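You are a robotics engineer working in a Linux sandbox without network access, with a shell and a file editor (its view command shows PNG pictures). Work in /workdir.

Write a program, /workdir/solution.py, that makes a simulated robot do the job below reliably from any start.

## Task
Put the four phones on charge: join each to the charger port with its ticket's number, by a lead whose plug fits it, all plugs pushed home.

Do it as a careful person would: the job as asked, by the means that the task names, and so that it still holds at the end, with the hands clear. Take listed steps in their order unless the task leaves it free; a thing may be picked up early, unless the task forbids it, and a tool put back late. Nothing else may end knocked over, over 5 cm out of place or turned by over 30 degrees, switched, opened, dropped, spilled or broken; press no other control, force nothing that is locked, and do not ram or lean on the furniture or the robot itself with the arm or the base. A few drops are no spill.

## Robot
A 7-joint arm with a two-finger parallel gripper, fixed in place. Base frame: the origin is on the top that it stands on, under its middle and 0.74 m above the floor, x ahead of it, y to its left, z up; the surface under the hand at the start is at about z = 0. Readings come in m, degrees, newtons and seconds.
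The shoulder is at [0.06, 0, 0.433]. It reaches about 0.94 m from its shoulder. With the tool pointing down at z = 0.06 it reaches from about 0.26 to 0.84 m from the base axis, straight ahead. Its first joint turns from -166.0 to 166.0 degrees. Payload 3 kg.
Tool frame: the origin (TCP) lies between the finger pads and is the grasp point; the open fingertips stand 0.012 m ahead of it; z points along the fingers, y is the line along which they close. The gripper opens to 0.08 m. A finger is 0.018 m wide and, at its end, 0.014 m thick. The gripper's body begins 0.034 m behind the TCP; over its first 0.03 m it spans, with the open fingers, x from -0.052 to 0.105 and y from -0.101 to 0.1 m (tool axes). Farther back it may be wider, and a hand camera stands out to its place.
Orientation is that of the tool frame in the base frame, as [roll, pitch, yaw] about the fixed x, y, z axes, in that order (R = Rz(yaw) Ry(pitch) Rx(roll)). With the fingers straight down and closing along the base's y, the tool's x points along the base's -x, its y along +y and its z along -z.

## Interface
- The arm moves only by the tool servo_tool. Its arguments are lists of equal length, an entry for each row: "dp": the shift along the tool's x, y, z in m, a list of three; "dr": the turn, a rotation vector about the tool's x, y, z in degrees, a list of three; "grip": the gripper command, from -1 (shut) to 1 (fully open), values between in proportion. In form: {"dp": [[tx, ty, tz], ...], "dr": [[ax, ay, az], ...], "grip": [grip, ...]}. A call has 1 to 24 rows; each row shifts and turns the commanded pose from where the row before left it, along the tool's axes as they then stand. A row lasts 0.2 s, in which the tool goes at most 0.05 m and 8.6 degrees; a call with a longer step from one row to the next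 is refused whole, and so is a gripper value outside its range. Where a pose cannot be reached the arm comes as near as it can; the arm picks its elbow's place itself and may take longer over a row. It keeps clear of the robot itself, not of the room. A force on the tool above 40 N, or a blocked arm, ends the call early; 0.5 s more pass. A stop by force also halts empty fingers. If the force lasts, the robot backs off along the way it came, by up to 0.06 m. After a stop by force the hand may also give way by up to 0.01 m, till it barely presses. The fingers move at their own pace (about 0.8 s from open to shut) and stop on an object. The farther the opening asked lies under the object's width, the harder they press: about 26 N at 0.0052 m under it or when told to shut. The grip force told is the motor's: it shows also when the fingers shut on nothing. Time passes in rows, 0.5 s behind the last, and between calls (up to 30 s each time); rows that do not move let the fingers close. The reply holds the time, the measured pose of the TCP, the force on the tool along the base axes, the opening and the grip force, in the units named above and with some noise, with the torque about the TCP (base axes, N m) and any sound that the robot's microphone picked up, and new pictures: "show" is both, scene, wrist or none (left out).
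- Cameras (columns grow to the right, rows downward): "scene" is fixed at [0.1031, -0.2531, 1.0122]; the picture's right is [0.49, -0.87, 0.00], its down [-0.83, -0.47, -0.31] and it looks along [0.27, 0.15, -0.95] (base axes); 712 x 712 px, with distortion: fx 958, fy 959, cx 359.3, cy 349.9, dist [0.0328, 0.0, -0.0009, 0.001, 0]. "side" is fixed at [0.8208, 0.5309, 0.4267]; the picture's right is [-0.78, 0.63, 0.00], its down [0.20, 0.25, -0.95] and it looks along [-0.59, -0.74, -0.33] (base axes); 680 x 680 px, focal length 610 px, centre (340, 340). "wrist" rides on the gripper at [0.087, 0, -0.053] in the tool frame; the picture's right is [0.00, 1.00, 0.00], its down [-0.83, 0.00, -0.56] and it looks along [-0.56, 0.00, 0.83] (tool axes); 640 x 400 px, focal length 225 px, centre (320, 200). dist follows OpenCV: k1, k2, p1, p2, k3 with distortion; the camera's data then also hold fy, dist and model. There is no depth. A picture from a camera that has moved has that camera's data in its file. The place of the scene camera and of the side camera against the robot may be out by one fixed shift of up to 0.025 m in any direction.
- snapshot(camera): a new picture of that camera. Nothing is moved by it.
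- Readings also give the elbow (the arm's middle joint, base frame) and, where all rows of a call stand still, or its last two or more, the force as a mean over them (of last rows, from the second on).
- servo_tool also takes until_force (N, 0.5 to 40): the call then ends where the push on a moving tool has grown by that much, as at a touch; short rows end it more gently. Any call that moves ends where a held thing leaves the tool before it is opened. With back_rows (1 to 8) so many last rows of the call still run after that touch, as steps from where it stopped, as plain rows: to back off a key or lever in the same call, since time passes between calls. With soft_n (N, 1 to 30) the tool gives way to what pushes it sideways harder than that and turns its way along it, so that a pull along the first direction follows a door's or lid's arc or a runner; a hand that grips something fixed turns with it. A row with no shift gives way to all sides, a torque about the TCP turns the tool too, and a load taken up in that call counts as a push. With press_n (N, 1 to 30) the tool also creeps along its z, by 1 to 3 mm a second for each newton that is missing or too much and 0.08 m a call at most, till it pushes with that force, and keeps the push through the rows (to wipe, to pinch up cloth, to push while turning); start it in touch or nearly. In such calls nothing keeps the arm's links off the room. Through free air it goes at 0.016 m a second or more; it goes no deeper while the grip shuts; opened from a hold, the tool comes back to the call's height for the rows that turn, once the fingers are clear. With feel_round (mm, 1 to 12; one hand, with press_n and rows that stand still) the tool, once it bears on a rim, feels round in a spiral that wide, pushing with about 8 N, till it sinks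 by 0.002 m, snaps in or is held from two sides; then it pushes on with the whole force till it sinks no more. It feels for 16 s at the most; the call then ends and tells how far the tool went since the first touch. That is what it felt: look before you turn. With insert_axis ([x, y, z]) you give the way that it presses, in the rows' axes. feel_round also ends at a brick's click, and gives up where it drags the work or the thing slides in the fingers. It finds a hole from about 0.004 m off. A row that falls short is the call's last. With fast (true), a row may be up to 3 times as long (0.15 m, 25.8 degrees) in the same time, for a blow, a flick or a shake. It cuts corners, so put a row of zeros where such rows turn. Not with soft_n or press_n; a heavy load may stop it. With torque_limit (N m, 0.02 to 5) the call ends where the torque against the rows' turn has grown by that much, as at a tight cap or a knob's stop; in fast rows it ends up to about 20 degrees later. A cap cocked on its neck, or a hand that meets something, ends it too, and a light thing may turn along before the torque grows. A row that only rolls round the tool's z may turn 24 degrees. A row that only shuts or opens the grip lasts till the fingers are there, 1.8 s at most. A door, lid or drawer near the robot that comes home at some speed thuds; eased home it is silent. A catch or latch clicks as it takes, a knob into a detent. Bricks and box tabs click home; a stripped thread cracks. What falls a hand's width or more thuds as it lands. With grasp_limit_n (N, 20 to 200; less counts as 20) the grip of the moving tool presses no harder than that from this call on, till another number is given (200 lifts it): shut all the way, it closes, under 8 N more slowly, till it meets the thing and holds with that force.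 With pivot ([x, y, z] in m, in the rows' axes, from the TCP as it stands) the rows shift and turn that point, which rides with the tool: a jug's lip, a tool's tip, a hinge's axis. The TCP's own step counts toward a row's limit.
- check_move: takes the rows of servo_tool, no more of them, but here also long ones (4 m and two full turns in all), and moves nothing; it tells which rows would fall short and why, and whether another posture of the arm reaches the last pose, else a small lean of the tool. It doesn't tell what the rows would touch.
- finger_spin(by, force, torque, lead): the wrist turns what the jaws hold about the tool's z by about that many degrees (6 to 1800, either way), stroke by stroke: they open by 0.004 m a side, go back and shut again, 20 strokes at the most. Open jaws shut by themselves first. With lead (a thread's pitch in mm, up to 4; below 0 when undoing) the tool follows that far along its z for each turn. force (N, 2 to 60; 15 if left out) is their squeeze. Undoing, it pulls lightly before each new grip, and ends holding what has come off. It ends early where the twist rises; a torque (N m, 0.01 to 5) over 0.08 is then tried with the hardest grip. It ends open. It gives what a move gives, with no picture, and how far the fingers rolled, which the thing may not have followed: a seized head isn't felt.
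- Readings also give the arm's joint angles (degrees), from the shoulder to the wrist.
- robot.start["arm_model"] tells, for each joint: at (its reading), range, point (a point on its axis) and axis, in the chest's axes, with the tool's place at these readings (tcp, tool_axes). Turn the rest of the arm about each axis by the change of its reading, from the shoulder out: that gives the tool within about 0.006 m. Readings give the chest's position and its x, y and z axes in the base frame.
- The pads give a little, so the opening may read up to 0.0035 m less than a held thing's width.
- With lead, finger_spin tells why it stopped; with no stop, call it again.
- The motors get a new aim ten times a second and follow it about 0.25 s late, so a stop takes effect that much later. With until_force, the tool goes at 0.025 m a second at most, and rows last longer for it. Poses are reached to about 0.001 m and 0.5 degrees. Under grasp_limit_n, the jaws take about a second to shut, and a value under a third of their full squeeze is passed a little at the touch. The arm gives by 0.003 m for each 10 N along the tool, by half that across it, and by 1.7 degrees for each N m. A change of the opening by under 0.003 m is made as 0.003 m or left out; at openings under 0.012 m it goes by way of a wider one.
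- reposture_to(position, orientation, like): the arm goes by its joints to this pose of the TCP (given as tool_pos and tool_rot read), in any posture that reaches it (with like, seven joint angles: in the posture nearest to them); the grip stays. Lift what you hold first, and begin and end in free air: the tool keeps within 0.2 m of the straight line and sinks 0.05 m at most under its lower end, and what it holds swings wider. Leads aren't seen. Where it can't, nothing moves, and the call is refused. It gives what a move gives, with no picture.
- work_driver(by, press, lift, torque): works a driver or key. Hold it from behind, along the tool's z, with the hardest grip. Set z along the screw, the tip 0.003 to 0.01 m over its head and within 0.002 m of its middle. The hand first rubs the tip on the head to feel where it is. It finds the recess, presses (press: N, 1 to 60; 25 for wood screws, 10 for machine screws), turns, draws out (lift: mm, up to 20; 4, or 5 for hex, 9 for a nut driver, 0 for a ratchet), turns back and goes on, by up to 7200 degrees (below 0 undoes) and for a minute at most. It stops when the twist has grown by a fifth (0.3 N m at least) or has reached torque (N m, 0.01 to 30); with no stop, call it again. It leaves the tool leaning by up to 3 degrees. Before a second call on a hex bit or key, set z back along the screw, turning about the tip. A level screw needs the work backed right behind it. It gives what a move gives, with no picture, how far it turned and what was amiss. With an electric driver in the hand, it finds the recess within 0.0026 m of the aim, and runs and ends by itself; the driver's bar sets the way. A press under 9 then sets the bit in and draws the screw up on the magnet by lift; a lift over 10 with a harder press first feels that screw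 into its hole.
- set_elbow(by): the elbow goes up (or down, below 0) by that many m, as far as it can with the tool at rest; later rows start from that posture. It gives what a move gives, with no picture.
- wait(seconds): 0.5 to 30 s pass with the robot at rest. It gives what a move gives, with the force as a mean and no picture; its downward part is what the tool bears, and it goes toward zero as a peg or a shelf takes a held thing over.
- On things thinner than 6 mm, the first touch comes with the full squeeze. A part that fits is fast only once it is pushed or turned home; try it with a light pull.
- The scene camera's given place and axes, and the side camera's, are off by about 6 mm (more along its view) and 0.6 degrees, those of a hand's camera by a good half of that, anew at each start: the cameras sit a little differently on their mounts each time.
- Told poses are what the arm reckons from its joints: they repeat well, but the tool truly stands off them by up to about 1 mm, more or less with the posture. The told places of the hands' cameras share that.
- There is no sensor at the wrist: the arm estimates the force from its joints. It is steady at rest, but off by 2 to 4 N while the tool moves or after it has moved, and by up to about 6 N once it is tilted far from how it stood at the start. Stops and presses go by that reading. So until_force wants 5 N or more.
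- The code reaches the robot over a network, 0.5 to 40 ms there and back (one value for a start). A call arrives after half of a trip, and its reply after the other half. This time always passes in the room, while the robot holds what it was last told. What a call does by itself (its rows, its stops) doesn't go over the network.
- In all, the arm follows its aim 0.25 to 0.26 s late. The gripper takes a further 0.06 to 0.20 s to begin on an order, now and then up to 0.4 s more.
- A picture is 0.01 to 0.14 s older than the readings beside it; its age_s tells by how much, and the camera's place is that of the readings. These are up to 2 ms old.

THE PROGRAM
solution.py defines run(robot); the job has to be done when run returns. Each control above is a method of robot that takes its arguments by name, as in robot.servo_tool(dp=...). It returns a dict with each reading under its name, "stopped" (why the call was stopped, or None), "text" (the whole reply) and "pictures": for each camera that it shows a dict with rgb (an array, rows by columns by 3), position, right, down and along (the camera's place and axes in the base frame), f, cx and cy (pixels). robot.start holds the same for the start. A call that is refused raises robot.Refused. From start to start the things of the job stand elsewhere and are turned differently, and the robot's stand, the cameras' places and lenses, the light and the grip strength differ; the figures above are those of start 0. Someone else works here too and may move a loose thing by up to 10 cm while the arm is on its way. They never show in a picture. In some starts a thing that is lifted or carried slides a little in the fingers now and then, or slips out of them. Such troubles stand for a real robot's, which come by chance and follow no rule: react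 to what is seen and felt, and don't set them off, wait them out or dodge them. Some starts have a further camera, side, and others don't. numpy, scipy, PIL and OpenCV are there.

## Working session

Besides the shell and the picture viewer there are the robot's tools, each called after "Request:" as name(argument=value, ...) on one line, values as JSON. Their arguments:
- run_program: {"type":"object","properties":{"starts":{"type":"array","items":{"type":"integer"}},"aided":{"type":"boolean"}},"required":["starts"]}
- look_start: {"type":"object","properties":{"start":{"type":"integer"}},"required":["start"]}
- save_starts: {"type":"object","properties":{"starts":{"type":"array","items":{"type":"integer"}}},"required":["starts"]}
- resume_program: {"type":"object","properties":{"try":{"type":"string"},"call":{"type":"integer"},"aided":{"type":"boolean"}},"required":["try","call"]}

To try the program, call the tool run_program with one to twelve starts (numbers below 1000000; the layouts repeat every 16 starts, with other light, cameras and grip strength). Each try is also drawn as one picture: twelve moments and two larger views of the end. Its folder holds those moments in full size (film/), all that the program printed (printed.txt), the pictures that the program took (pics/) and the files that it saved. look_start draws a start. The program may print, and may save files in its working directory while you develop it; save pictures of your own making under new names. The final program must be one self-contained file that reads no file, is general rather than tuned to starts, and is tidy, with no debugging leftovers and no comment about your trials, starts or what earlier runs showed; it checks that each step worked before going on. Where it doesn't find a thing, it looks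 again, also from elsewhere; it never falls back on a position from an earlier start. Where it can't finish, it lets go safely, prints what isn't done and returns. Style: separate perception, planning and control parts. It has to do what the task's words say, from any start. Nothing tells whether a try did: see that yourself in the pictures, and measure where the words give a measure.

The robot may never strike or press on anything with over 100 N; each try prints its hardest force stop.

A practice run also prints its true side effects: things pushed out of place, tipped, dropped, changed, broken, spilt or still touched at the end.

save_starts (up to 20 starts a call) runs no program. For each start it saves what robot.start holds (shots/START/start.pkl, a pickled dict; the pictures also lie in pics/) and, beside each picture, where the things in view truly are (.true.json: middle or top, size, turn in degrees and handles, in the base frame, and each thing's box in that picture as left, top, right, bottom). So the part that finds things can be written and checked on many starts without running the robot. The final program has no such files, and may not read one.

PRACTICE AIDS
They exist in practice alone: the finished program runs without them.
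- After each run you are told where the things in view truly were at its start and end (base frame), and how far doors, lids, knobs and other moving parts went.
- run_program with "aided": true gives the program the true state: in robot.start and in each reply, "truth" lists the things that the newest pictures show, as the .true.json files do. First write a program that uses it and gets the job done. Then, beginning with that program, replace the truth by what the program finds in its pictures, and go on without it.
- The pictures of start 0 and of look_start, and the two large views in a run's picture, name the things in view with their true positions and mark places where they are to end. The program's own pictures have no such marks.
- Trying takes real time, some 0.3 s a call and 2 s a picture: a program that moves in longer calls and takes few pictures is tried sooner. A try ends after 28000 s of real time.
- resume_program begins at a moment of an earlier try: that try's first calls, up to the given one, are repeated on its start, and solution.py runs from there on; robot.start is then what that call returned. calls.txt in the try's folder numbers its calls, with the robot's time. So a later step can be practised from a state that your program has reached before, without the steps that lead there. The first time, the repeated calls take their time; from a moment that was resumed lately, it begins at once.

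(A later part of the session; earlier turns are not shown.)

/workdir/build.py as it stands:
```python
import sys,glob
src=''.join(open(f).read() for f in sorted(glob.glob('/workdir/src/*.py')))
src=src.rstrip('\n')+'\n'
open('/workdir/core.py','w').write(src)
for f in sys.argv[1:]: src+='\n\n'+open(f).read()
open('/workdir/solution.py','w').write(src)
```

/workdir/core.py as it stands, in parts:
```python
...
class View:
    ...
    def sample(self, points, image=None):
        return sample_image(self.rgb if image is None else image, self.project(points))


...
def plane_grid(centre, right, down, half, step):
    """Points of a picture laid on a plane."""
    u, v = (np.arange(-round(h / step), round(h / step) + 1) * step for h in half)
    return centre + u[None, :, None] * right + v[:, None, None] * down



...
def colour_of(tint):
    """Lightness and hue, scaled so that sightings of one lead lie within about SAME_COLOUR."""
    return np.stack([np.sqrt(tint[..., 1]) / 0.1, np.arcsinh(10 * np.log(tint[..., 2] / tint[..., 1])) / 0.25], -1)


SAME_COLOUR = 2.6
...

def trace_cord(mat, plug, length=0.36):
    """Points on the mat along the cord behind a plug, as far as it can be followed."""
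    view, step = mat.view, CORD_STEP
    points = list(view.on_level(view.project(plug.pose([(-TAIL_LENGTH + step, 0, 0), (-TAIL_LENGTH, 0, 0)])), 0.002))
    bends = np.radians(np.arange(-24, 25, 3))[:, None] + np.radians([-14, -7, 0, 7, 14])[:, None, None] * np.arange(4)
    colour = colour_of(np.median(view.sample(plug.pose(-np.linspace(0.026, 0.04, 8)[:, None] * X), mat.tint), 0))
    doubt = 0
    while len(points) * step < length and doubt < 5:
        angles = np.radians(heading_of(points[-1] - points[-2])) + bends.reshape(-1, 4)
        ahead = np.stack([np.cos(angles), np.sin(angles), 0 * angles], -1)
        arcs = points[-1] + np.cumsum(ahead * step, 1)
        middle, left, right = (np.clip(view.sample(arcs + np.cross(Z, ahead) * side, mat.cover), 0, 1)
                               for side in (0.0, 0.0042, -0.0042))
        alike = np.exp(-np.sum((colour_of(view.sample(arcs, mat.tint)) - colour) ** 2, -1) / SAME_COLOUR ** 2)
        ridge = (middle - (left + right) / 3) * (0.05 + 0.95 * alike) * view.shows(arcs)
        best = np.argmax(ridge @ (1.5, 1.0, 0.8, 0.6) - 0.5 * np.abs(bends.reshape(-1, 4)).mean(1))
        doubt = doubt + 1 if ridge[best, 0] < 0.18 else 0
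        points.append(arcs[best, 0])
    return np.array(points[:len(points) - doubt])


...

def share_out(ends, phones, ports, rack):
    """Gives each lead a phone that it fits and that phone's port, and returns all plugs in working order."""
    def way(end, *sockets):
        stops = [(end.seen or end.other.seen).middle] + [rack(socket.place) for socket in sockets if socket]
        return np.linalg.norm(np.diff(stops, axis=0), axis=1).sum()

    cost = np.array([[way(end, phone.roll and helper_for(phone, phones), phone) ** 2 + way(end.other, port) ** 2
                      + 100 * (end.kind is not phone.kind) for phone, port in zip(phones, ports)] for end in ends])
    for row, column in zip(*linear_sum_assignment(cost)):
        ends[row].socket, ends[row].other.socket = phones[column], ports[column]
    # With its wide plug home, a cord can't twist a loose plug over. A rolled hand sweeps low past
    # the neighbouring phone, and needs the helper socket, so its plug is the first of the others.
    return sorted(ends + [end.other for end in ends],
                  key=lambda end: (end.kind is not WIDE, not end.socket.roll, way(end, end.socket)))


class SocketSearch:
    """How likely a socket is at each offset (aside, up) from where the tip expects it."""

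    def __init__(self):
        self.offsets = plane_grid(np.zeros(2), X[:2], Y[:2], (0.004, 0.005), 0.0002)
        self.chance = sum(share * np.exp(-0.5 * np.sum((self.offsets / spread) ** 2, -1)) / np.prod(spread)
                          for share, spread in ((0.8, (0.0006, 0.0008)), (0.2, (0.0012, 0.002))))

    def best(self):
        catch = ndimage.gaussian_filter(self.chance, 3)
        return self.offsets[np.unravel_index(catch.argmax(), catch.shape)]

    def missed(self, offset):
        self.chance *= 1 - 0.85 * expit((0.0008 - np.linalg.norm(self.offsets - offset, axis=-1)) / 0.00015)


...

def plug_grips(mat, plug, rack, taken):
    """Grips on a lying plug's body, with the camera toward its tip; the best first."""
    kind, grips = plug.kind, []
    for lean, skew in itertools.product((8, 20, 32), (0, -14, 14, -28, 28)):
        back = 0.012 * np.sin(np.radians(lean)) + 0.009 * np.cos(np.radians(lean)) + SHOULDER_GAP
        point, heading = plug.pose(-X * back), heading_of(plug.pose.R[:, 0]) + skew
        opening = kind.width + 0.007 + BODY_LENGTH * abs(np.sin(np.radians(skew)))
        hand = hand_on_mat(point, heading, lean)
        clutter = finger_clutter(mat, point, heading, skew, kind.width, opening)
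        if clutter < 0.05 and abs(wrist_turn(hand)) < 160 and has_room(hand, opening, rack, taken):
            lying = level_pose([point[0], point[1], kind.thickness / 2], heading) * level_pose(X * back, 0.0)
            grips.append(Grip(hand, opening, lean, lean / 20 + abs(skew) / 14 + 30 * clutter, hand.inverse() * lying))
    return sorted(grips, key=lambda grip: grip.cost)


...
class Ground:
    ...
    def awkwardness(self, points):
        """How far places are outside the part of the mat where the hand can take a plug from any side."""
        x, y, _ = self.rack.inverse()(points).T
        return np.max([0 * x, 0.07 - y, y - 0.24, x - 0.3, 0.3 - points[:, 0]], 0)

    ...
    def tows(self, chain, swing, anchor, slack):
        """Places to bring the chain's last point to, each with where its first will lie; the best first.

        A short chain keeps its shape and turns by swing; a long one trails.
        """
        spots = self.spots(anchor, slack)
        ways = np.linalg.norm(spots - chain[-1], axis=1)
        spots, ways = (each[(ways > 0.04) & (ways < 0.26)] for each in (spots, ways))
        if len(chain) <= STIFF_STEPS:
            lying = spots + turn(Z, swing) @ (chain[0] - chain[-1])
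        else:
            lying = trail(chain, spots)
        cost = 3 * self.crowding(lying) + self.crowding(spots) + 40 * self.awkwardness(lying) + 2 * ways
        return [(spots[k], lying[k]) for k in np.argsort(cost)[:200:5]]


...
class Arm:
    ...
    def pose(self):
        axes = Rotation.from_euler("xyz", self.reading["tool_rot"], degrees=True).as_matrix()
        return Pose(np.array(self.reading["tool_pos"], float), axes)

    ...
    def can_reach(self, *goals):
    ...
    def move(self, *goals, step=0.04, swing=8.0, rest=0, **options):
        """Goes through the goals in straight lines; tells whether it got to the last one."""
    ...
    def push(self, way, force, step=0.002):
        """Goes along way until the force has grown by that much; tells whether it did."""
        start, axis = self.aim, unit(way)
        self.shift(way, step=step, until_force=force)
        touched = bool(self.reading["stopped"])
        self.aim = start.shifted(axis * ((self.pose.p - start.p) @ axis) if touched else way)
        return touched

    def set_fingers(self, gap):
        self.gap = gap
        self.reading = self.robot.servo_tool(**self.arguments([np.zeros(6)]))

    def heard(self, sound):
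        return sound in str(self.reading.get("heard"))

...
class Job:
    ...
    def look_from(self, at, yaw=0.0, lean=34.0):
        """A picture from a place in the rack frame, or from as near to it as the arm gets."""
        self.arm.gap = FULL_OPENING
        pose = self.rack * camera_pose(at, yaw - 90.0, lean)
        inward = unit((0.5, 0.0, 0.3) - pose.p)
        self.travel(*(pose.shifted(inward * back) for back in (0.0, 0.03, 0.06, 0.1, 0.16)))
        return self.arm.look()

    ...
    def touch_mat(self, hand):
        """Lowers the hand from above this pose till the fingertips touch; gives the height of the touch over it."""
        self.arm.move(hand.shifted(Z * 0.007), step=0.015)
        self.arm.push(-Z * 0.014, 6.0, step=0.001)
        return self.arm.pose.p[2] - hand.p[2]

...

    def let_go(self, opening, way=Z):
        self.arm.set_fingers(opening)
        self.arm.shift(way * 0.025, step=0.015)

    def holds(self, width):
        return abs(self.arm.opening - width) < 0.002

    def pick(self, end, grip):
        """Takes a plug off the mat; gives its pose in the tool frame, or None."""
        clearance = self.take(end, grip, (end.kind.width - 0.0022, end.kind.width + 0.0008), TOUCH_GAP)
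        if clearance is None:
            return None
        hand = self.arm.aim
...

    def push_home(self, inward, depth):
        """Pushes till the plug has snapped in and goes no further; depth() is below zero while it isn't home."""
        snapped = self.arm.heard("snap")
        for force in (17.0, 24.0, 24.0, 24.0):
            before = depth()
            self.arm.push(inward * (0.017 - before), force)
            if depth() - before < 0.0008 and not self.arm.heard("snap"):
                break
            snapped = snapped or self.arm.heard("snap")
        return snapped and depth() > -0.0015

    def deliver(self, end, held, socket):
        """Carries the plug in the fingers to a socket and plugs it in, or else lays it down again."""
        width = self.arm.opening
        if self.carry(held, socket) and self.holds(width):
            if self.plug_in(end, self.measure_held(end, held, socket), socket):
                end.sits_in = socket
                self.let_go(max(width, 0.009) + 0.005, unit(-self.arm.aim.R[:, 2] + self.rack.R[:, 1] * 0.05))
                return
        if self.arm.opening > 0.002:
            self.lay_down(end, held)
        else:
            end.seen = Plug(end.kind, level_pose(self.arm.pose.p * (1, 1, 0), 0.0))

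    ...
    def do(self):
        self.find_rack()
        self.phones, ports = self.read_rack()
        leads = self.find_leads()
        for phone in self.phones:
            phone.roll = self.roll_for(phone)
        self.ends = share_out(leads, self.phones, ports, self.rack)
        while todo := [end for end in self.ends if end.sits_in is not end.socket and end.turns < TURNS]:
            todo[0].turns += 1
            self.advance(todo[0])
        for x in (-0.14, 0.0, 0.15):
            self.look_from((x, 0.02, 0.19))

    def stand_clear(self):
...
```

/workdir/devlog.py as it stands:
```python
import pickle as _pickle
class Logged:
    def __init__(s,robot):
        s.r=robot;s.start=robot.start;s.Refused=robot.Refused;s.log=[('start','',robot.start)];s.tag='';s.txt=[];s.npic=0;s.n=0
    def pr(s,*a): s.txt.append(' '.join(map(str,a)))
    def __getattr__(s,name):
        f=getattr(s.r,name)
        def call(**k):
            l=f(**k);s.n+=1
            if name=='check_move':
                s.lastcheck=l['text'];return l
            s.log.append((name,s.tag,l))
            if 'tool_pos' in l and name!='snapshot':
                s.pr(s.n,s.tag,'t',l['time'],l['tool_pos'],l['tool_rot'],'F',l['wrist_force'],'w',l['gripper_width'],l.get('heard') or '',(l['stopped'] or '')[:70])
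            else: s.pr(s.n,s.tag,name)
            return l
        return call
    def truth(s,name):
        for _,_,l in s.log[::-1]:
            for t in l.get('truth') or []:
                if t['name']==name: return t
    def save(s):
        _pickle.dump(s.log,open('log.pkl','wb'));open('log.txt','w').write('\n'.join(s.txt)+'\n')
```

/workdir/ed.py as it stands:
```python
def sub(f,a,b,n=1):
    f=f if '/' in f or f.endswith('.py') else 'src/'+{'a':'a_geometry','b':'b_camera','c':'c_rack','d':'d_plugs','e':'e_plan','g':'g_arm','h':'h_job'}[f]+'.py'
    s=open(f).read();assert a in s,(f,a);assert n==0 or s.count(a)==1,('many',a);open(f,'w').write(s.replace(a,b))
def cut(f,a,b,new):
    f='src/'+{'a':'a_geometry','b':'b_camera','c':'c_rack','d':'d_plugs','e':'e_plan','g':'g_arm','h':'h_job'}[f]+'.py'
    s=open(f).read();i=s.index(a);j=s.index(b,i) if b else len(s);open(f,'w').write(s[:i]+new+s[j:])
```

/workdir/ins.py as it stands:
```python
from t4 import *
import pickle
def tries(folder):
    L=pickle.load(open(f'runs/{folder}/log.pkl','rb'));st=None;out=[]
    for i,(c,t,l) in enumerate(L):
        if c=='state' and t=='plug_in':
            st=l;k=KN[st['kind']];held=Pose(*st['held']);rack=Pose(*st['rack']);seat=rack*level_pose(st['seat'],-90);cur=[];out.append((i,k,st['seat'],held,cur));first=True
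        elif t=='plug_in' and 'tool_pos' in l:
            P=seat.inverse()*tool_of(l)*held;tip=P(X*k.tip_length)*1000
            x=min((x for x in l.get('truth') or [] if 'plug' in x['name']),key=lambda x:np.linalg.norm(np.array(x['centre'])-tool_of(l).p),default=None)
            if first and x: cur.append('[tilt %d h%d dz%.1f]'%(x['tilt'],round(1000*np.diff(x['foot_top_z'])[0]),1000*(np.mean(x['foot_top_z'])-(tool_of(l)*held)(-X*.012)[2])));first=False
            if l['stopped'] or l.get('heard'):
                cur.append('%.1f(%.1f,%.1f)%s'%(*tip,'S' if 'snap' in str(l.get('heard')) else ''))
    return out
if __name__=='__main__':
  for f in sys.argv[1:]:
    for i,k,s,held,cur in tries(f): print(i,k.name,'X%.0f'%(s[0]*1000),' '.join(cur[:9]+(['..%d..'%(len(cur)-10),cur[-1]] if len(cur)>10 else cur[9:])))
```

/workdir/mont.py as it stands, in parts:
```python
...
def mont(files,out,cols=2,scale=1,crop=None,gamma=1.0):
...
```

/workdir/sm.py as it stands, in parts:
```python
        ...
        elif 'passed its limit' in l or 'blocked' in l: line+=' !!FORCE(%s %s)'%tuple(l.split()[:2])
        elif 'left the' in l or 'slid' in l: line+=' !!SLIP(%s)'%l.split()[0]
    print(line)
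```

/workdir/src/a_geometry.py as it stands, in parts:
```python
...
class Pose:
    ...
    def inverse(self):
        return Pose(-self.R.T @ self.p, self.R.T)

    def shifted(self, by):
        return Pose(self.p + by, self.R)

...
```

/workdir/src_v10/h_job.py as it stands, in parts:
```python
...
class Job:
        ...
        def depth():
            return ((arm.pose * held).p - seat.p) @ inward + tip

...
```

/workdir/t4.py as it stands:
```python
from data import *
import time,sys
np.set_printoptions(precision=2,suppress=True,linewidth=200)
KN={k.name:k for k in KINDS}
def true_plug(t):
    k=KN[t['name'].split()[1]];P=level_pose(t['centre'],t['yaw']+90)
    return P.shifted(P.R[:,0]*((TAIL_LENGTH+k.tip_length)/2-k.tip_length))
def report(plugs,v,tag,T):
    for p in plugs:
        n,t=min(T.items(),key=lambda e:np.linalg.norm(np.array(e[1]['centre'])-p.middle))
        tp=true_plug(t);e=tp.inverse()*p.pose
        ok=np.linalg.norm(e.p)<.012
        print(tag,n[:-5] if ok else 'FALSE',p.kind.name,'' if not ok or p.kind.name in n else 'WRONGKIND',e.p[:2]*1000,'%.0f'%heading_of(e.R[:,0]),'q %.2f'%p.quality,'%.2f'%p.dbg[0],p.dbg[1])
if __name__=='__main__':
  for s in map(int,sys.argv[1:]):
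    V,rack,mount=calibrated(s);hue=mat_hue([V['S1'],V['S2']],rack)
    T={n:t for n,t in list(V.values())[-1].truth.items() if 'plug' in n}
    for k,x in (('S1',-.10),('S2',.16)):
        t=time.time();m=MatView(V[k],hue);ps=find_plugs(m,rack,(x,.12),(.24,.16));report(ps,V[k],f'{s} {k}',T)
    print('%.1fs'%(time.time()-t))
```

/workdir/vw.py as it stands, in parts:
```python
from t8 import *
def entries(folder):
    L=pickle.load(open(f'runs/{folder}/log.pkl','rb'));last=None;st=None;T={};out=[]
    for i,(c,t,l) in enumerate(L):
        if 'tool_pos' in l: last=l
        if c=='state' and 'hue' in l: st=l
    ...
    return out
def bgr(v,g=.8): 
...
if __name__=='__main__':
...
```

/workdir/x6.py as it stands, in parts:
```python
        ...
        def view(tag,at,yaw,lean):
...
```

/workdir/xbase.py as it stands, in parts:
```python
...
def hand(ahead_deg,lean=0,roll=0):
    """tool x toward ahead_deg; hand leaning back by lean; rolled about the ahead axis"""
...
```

```bash
cd /workdir; python3 sm.py 012_start33 012_start38 012_start46; python3 ins.py 012_start33 012_start38 012_start46; grep -n "pop\|thud" runs/012_*/log.txt | cut -c1-200
```

```text
== 012_start33
 roll_for [phone 2] = -22.0000
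29 t19 wide[11, -4]: (0.3917, 0.1851 -116,q0.98) take[20,h-116,along 0]=0.0011 in=True
53 t61 wide[14, -6]: (0.4465, 0.2523 -54,q0.97) take[8,h-54,along 0]=0.0009 in=True
78 t94 wide[8, -4]: (0.5739, 0.2887 -79,q0.98) take[8,h-79,along 0]=0.0010 in=True
103 t125 wide[11, -13]: (0.2217, 0.1827 -106,q0.99) take[8,h-120,along 0]=0.0009 !!FORCE(126 plug_in) in=True
128 t160 flat[14, -6]: (0.4935, 0.2676 -77,q0.98) TOW take[6,h-76,along 2]=0.0000
141 t177 flat[14, -6]: (0.5473, 0.2734 -59,q0.98) take[8,h-59,along 0]=0.0009 !!FORCE(164 plug_in) in=True
166 t211 flat[14, -6]: out in=True
182 t234 round[11, -4]: (0.3394, 0.2081 -107,q0.90) !!FORCE(192 touch_mat) take[8,h-107,along 0]=0.0001 in=True
206 t262 round[8, -4]: (0.5975, 0.2955 -6,q0.98) take[8,h-6,along 0]=0.0010 in=True
231 t297 flat[11, -13]: (0.1695, 0.1976 -130,q0.99) TOW take[6,h-112,along 6]=0.0000
244 t316 flat[11, -13]: (0.3108, 0.2599 -97,q0.97) take[8,h-97,along 0]=0.0007 !!FORCE(267 plug_in) in=True
== 012_start38
 roll_for [phone 2] = -38.0000
36 t31 wide[11, -4]: (0.3433, 0.185 -91,q0.98) take[8,h-91,along 0]=0.0009 in=True
60 t61 wide[14, -6]: (0.4019, 0.2067 -124,q0.98) take[8,h-124,along 0]=0.0008 in=True
84 t91 wide[7, -4]: (0.5449, 0.1907 -62,q0.98) take[8,h-62,along 0]=0.0009 in=True
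108 t118 wide[10, -11]: (0.2129, 0.249 -74,q0.99) take[20,h-74,along 0]=0.0007 in=True
132 t150 flat[14, -6]: (0.4489, 0.1717 -126,q0.95) TOW take[6,h-126,along 2]=0.0000
145 t167 flat[14, -6]: (0.4978, 0.1542 -113,q0.98) take[20,h-113,along 0]=0.0009 in=True
169 t197 flat[14, -6]: out in=True
185 t222 round[11, -4]: (0.2868, 0.1862 -85,q0.81) take[8,h-57,along 0]=0.0008 in=True
207 t251 round[7, -4]: (0.6002, 0.229 -47,q0.97) take[8,h-47,along 0]=0.0008 in=True
231 t281 flat[10, -11]: (0.1626, 0.2293 -143,q0.98) TOW take[6,h-169,along 6]=0.0000
245 t302 flat[10, -11]: (0.3795, 0.2165 -106,q0.96) TOW take[6,h-110,along 10]=0.0000
261 t331 flat[10, -11]: (0.5776, 0.1249 -103,q0.60) take[8,h-103,along 0]=None
278 t350 flat[10, -11]: (0.5776, 0.1249 -103,q0.61) TOW take[6,h-100,along 2]=0.0000
291 t367 flat[10, -11]: (0.6279, 0.1592 -87,q0.99) take[8,h-87,along 0]=None
305 t381 flat[10, -11]: (0.6281, 0.1592 -87,q0.98) TOW take[6,h-85,along 2]=0.0000
318 t399 flat[10, -11]: (0.4222, 0.2333 -71,q0.79) !!FORCE(328 touch_mat) take[8,h-71,along 0]=0.0009 roll -12.0 in=False LAY_DOWN
373 t472 flat[10, -11]: (0.5663, 0.1778 -18,q0.98) take[8,h-32,along 0]=None
387 t486 flat[10, -11]: (0.5631, 0.1762 -25,q0.98) TOW take[6,h176,along 8]=None
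398 t502 flat[10, -11]: (0.5479, 0.1857 -19,q0.97) take[8,h-19,along 0]=0.0011 roll -10.0 in=False LAY_DOWN
== 012_start46
 roll_for [phone 2] = -22.0000
29 t19 wide[11, -4]: (0.2892, -0.1528 -136,q0.96) take[8,h-136,along 0]=0.0009 in=True
53 t55 wide[14, -6]: (0.4317, -0.2118 -136,q0.97) take[8,h-136,along 0]=0.0010 in=True
79 t86 wide[10, -12]: (0.363, -0.1271 -134,q0.98) take[8,h-134,along 0]=0.0009 in=True
103 t116 wide[6, -4]: (0.5452, -0.4319 -169,q0.94) take[8,h-169,along 0]=0.0011 in=True
127 t146 flat[14, -6]: (0.4714, -0.2525 -141,q0.94) TOW take[6,h-139,along 2]=0.0001
140 t162 flat[14, -6]: (0.462, -0.2053 -159,q0.97) take[8,h-159,along 0]=0.0009 in=True
164 t193 flat[14, -6]: out in=True
180 t216 round[11, -4]: (0.2504, -0.1132 -150,q0.78) take[8,h-150,along 0]=0.0009 in=True
204 t244 round[6, -4]: (0.5522, -0.4829 -111,q0.98) take[8,h-125,along 0]=0.0007 in=True
228 t274 flat[10, -12]: (0.3207, -0.0894 -147,q0.98) take[8,h-147,along 0]=0.0013 in=True
28 wide X-51 [tilt 90 h9 dz0.2] 0.6(4.4,0.7) 1.9(0.4,0.2) 9.6(0.1,0.4)S 15.1(-0.1,1.3) 15.0(0.0,1.2)
50 wide X17 [tilt 84 h13 dz1.6] -0.0(2.8,-0.1) 1.8(-0.0,0.2) 5.8(-0.3,-0.1) 9.0(-0.0,-0.1)S 9.1(-0.1,-0.0)
72 wide X51 [tilt 90 h8 dz0.3] 0.6(3.7,-0.1) 3.4(-0.2,-0.1) 9.7(-0.2,-0.2)S 12.2(-0.1,0.3) 12.3(0.0,0.4)
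94 wide X-17 [tilt 91 h9 dz-0.1] -1.0(4.0,-0.1) 0.7(-0.3,-0.1) 8.2(0.1,-0.2)S 14.8(-0.0,0.3)
127 flat X197 [tilt 90 h7 dz0.1] 0.7(3.7,-0.4) 1.9(0.1,-0.0) 7.1(0.0,0.2)S 12.6(-0.4,0.2)
145 flat X-197 [tilt 91 h9 dz-0.4] 0.7(3.8,-0.1) 1.7(0.6,-0.2) 7.2(0.4,0.1)S 7.6(0.0,0.0)
166 round X-118 [tilt 90 h9 dz-0.6] 0.7(3.6,0.4) 2.4(-0.1,0.8) 14.8(0.2,0.2)S 15.1(-0.1,-0.4)
187 round X118 [tilt 90 h8 dz0.2] 1.9(3.7,-0.7) 10.7(0.1,-0.1) 15.7(0.1,0.0)S 18.9(0.2,0.3) 19.2(-0.2,0.3)
220 flat X197 [tilt 90 h8 dz0.1] 0.4(3.8,0.3) 3.7(-0.5,0.1) 6.9(-0.1,0.0)S 12.5(-0.7,0.5)
30 wide X-51 [tilt 90 h8 dz0.1] 0.1(4.1,-0.5) 1.7(0.1,0.3) 9.1(0.4,-0.0)S 9.4(0.3,-0.0)
51 wide X17 [tilt 90 h8 dz0.1] 0.6(3.9,0.2) 2.3(0.2,0.5) 9.6(0.3,0.3)S 9.7(0.3,0.3)
72 wide X51 [tilt 91 h9 dz-0.5] 0.8(3.9,-0.1) 4.0(0.3,0.3) 9.9(0.5,0.4)S 9.9(0.6,0.5)
93 wide X-17 [tilt 90 h9 dz0.1] 0.6(4.2,0.1) 2.6(-0.1,0.3) 9.7(0.3,0.2)S 9.8(0.3,0.4)
125 flat X197 [tilt 93 h10 dz-0.9] 0.8(3.7,0.4) 3.3(0.0,-0.1) 7.6(0.3,0.5)S 8.4(0.5,0.9)
142 flat X-197 [tilt 91 h8 dz-0.5] -0.3(3.6,0.9) 3.0(0.8,0.8) 6.3(0.8,0.6)S 6.2(1.1,0.8)
163 round X-118 [tilt 89 h10 dz-0.7] -0.5(4.0,-0.3) 7.0(0.4,0.4) 13.7(0.6,-0.2)S 13.7(0.9,-0.2)
184 round X118 [tilt 90 h9 dz-0.5] 0.6(3.7,-0.3) 10.0(0.3,0.4) 14.5(0.1,0.3)S 14.6(0.5,0.3)
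273 flat X198 [tilt 74 h20 dz3.6] 2.3(3.0,-0.1) 2.5(-0.2,0.2) 2.5(-0.0,0.1) 1.9(-0.7,-1.0) 2.7(0.4,0.0) 3.1(-0.3,1.1) 2.7(0.2,-0.3) 2.3(0.6,-0.9) ..7.. 1.9(-1.1,1.7)
344 flat X198 [tilt 67 h24 dz5.7] 3.0(2.8,0.3) 2.9(-0.1,1.0) 1.8(0.0,0.2) 2.9(0.2,-0.9) 1.9(-0.5,0.4) 2.9(0.4,-0.7) 1.8(-0.4,0.3) 1.6(1.2,1.4) ..7.. 1.5(-0.3,1.7)
28 wide X-51 [tilt 90 h9 dz-0.1] 0.7(3.9,0.1) 2.6(0.4,0.3) 9.6(0.2,0.4)S 9.4(0.2,0.5)
49 wide X17 [tilt 90 h8 dz-0.1] 0.6(3.7,0.2) 0.4(0.2,0.3) 2.6(0.2,0.4) 9.7(0.3,0.3)S 10.1(0.4,0.3)
72 wide X-17 [tilt 90 h9 dz0.3] 0.4(3.8,-0.2) 2.4(0.2,0.5) 9.4(0.2,0.7)S 9.4(0.2,0.6)
93 wide X51 [tilt 90 h9 dz0.0] 0.7(3.7,-0.2) 2.4(0.7,0.6) 9.7(0.5,0.5)S 9.8(0.5,0.4)
125 flat X197 [tilt 90 h8 dz-1.0] 0.0(3.5,-0.3) 3.3(-0.0,0.1) 6.8(0.0,0.0)S 6.7(-0.1,0.1)
142 flat X-196 [tilt 91 h8 dz0.1] 0.9(3.5,-0.4) 2.3(0.2,-0.5) 7.3(0.2,-0.3)S 7.4(0.5,0.2)
163 round X-118 [tilt 90 h8 dz-1.1] 0.8(2.9,-0.5) 2.6(-0.3,0.5) 14.7(-0.7,0.5)S 14.9(-0.5,0.5)
184 round X118 [tilt 90 h9 dz-0.2] 1.4(3.6,0.4) 11.3(0.1,0.8) 15.6(0.2,0.7)S 15.5(0.2,0.7)
205 flat X197 [tilt 90 h7 dz-0.3] 0.3(4.1,0.4) 2.3(0.3,0.1) 7.0(0.0,0.3)S 7.0(0.2,0.3)
runs/012_start33/log.txt:167:171 draw_out t 217.3 [0.6397, 0.1968, 0.0406] [157.6, -9.3, -86.3] F [-0.6, 0.0, -0.8] w 0.0045 pop 
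runs/012_start38/log.txt:164:174 draw_out t 204.2 [0.5914, 0.1488, 0.0401] [141.8, -7.7, -83.6] F [-0.6, -1.9, -0.5] w 0.0048 pop 
runs/012_start46/log.txt:164:169 draw_out t 199.4 [0.5218, -0.3828, 0.041] [157.8, -9.3, -131.5] F [1.8, 0.4, -0.6] w 0.0042 pop 
runs/012_start46/log.txt:203:206 find t 247.9 [0.5921, -0.4504, 0.0964] [179.6, -34.1, -135.1] F [0.5, 2.2, -0.2] w 0.0798 pop 
```

```bash
cd /workdir && sed -n '196,204p' runs/012_start46/log.txt | cut -c1-190; python3 vw.py 012_start46 212 250 4
```

```text
200 plug_in t 237.0 [0.2729, -0.1823, 0.0451] [179.7, -7.9, -134.9] F [-0.6, 0.1, -0.4] w 0.0084  stopped in row 6: the force on the tool changed by as much as was aske
201 plug_in t 239.7 [0.2641, -0.1906, 0.0451] [179.7, -7.9, -135.0] F [1.9, 2.4, 2.0] w 0.0084 snap stopped in row 11: the force on the tool changed by as much as was ask
202 plug_in t 241.5 [0.264, -0.1909, 0.0452] [179.5, -7.6, -134.8] F [-0.2, 2.8, -2.7] w 0.0084  stopped in row 6: the force on the tool changed by as much as was aske
<< plug_in  = True
203 advance t 243.0 [0.264, -0.1911, 0.0443] [-180.0, -7.9, -134.9] F [-0.7, -0.1, -1.3] w 0.014  
204 advance t 243.9 [0.2679, -0.1876, 0.0685] [180.0, -7.9, -135.0] F [-0.8, 0.9, -2.7] w 0.014  
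>> advance [End(round,[6, -4])] call 204 t 243.9
206 find t 247.9 [0.5921, -0.4504, 0.0964] [179.6, -34.1, -135.1] F [0.5, 2.2, -0.2] w 0.0798 pop 
207 find snapshot
[('find', 218.0), ('measure_held', 230.2), ('find', 247.9)]
```

View /workdir/dbg/a.png

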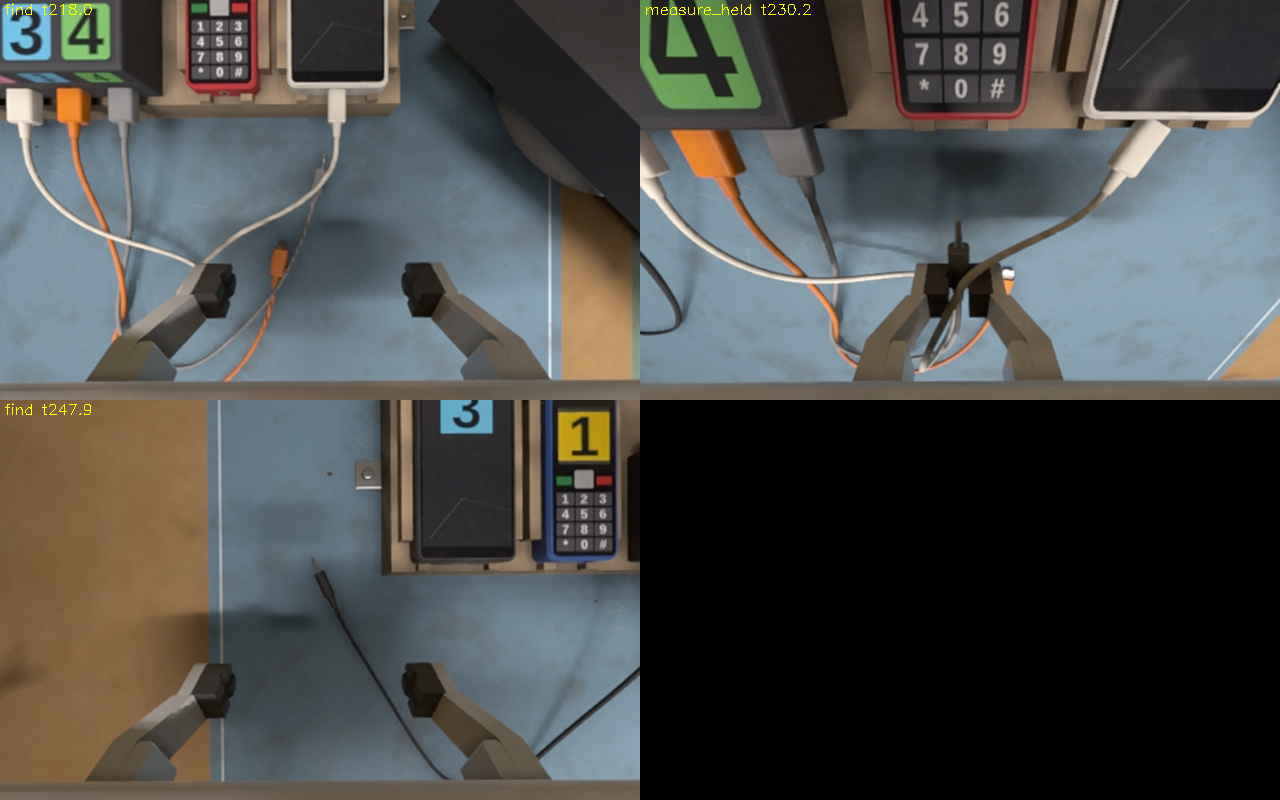

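View /workdir/runs/012_start46/film.png

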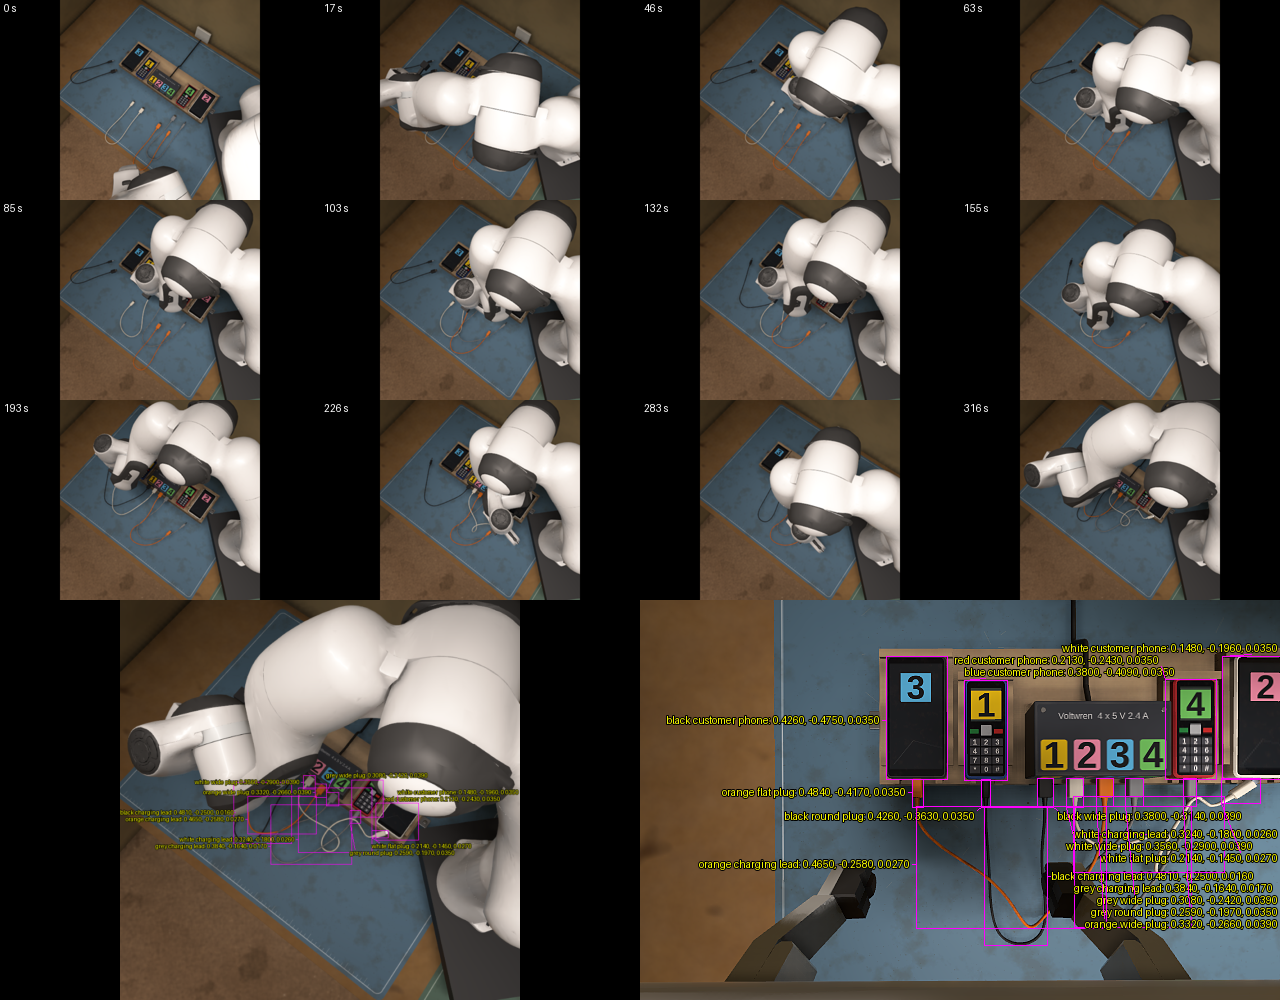

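```bash
cd /workdir && cat > vw2.py <<'EOF'
from vw import *
f=sys.argv[1];ts=list(map(float,sys.argv[2:]));E=entries(f)
mont([cv2.resize(bgr(min(E,key=lambda v:abs(v.t-t))),None,fx=.8,fy=.8,interpolation=cv2.INTER_AREA) for t in ts],'dbg/a.png',cols=3)
EOF
python3 -c "
from vw import *
for v in entries('012_start38'):
    if v.t>280: t=v.truth['orange flat plug'];print(v.tag,v.t,t['centre'],t['tilt'],t['foot_top_z'],end=' | ')
"; python3 vw2.py 012_start38 284 305 334 370 402 420 475 520 583
```

```text
find 284.0 [0.164, 0.229, 0.004] 90 [0.0, 0.008] | find 304.7 [0.38, 0.217, 0.004] 89 [0.0, 0.009] | find 311.6 [0.38, 0.217, 0.004] 89 [0.0, 0.009] | find 333.7 [0.578, 0.125, 0.005] 90 [-0.002, 0.012] | find 338.1 [0.578, 0.125, 0.005] 90 [-0.002, 0.012] | find 351.9 [0.578, 0.125, 0.005] 90 [-0.002, 0.012] | find 368.9 [0.628, 0.16, 0.005] 90 [-0.002, 0.012] | find 383.3 [0.628, 0.16, 0.005] 90 [-0.002, 0.012] | find 401.4 [0.422, 0.234, 0.008] 74 [-0.003, 0.019] | measure_held 417.6 [0.588, 0.149, 0.056] 73 [0.045, 0.066] | find 473.6 [0.565, 0.178, 0.008] 71 [-0.003, 0.02] | find 488.7 [0.562, 0.176, 0.009] 71 [-0.003, 0.021] | find 505.9 [0.547, 0.185, 0.009] 67 [-0.004, 0.022] | measure_held 521.5 [0.588, 0.148, 0.057] 67 [0.044, 0.07] |  578.2 [0.589, 0.182, 0.008] 73 [-0.002, 0.018] |  580.2 [0.589, 0.182, 0.008] 73 [-0.002, 0.018] |  582.2 [0.589, 0.182, 0.008] 73 [-0.002, 0.018] | 
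```

View /workdir/dbg/a.png

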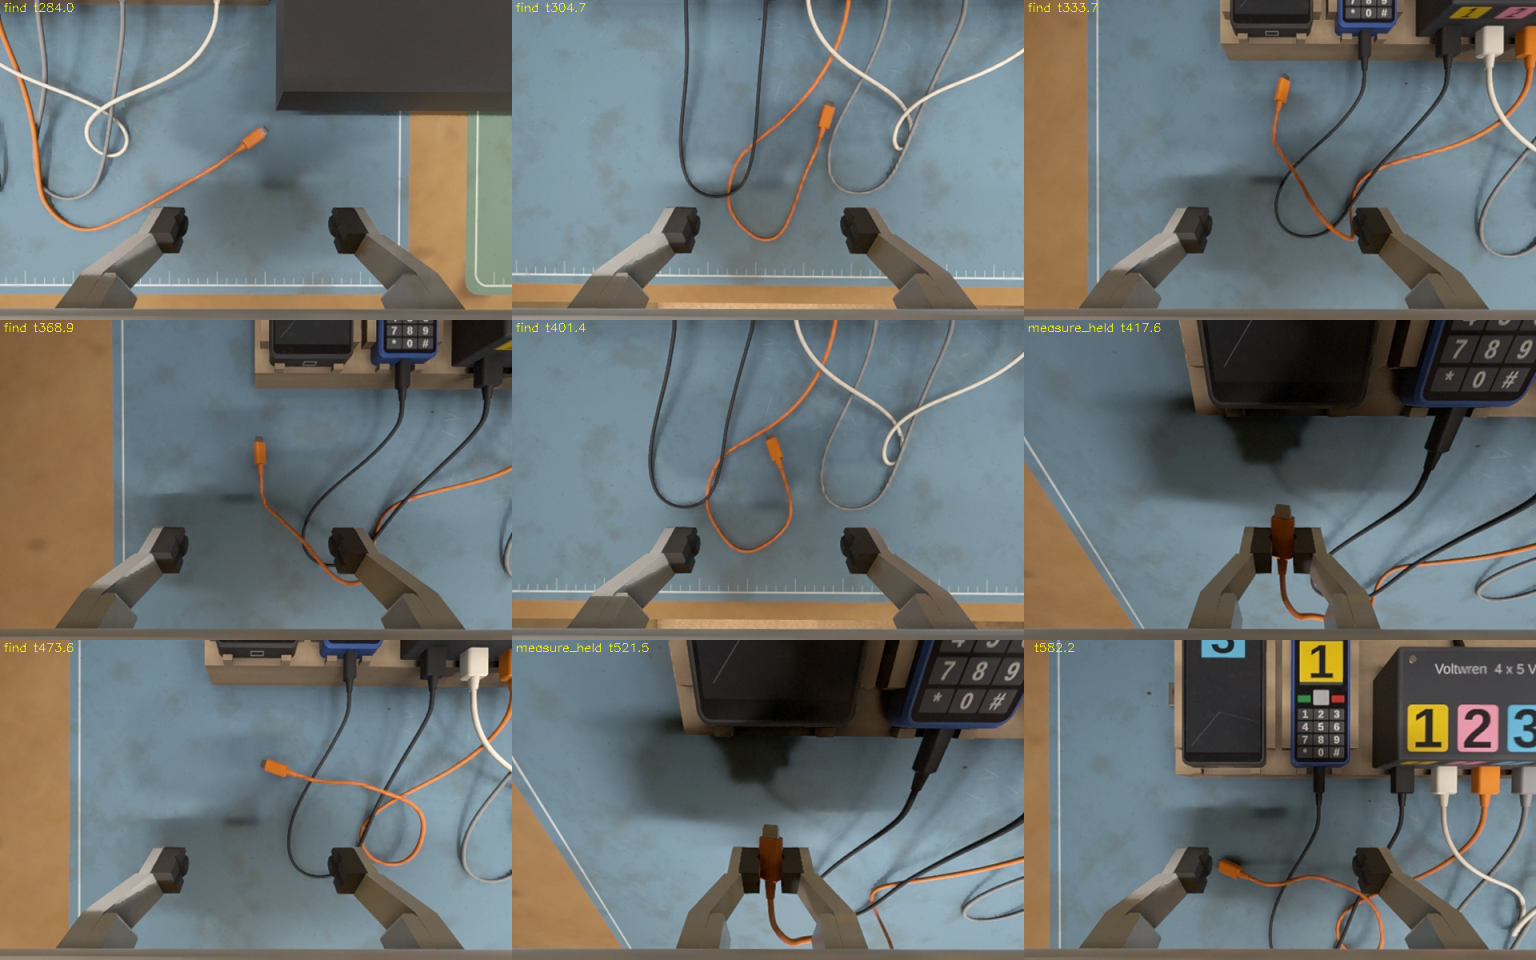

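```bash
cd /workdir && python3 - <<'EOF'
from ed import *
cut('e','def share_out','class SocketSearch','''def share_out(ends, phones, ports, rack):
    """Gives each lead a phone that it fits and that phone's port, and returns all plugs in working order."""
    def along(end):
        return rack.inverse()((end.seen or end.other.seen).middle)[0]

    def cost(end, phone, port):
        crossed = (along(end) - along(end.other)) * (phone.place[0] - port.place[0]) < 0
        return 100 * (end.kind is not phone.kind) + 0.1 * crossed + (along(end) - phone.place[0]) ** 2

    costs = [[cost(end, phone, port) for phone, port in zip(phones, ports)] for end in ends]
    for row, column in zip(*linear_sum_assignment(costs)):
        ends[row].socket, ends[row].other.socket = phones[column], ports[column]
    # The wide plugs in front of the ports go before cords come to lie on them. Then comes the lead
    # that needs a rolled hand, while the helper socket and the neighbouring phone are still free.
    ends = sorted(ends, key=lambda end: abs(along(end.other) - end.other.socket.place[0]))
    leads = [each for end in sorted(ends, key=lambda end: not end.socket.roll) for each in (end.other, end)]
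    return list(dict.fromkeys([end.other for end in ends[:2]] + leads))


''')
sub('e','''def plug_grips(mat, plug, rack, taken):
    """Grips on a lying plug's body, with the camera toward its tip; the best first."""
    kind, grips = plug.kind, []
''','''def plug_grips(mat, plug, rack, taken):
    """Grips on a lying plug's body, with the camera toward its tip; the best first."""
    kind, grips = plug.kind, []
    if is_crossed(mat, plug):
        return []
''')
sub('d','def trace_cord','''def is_crossed(mat, plug):
    """Whether another lead runs over the part of a plug that would be between the fingers."""
    top = plug.pose(plane_grid(np.array([-0.017, 0.0, 0.003]), X, Y, (0.011, 0.0015), 0.0005))
    gaps = np.linalg.norm(colour_of(mat.view.sample(top, mat.tint)) - plug.colour, axis=-1)
    return np.mean((gaps > SAME_COLOUR) & (mat.view.sample(top, mat.cover) > 0.6)) > 0.1


def trace_cord''')
sub('e','(ways > 0.04) & (ways < 0.26)','(ways > 0.03) & (ways < 0.26)')
sub('e','40 * self.awkwardness(lying) + 2 * ways','40 * self.awkwardness(lying) + 7 * ways')
cut('h','    def let_go','    def holds','''    def let_go(self, opening, way=Z):
        """Opens the fingers a little and rises so high that a cord caught on them slides off."""
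        self.arm.set_fingers(opening)
        clear = self.arm.aim.shifted(way * 0.025)
        for height, outward in ((0.21, 0.0), (0.21, 0.06), (0.12, 0.06)):
            top = clear.shifted(Z * (height - clear.p[2]) + X * outward)
            if self.arm.can_reach(clear, top):
                self.arm.move(clear, top, step=0.03)
                return
        self.arm.move(clear)

''')
sub('h','''        self.arm.move(hand.shifted(Z * 0.007), step=0.015)
        self.arm.push(-Z * 0.014, 6.0, step=0.001)''','''        self.arm.move(hand.shifted(Z * 0.0065), step=0.015)
        self.arm.push(-Z * 0.013, 5.5, step=0.0007)''')
cut('h','    def push_home','    def deliver','''    def push_home(self, inward, depth):
        """Pushes till the plug has snapped in and is home; depth() is below zero while it isn't."""
        snapped = False
        for force in (17.0, 20.0, 23.0):
            before = depth()
            self.arm.push(inward * (force / 2000 + 0.003 - before), force)
            snapped = snapped or self.arm.heard("snap")
            if (snapped and depth() > -0.0005) or (depth() - before < 0.0005 and not self.arm.heard("snap")):
                break
        return snapped and depth() > -0.0012

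''')
sub('h','''        for x in (-0.14, 0.0, 0.15):
            self.look_from((x, 0.02, 0.19))
''','''        for x in (-0.13, 0.0, 0.15):
            self.look_from((x, 0.03, 0.2))
''')
sub('sm.py',"        elif 'left the' in l","        elif (' pop' in l and 'draw_out' not in l) or 'thud' in l: line+=' !!SOUND(%s)'%' '.join(l.split()[:2]+l.split()[-1:])\n        elif 'left the' in l")
EOF
python3 build.py devlog.py dev.py && python3 -c "import core"
```

```text
(no output)
```

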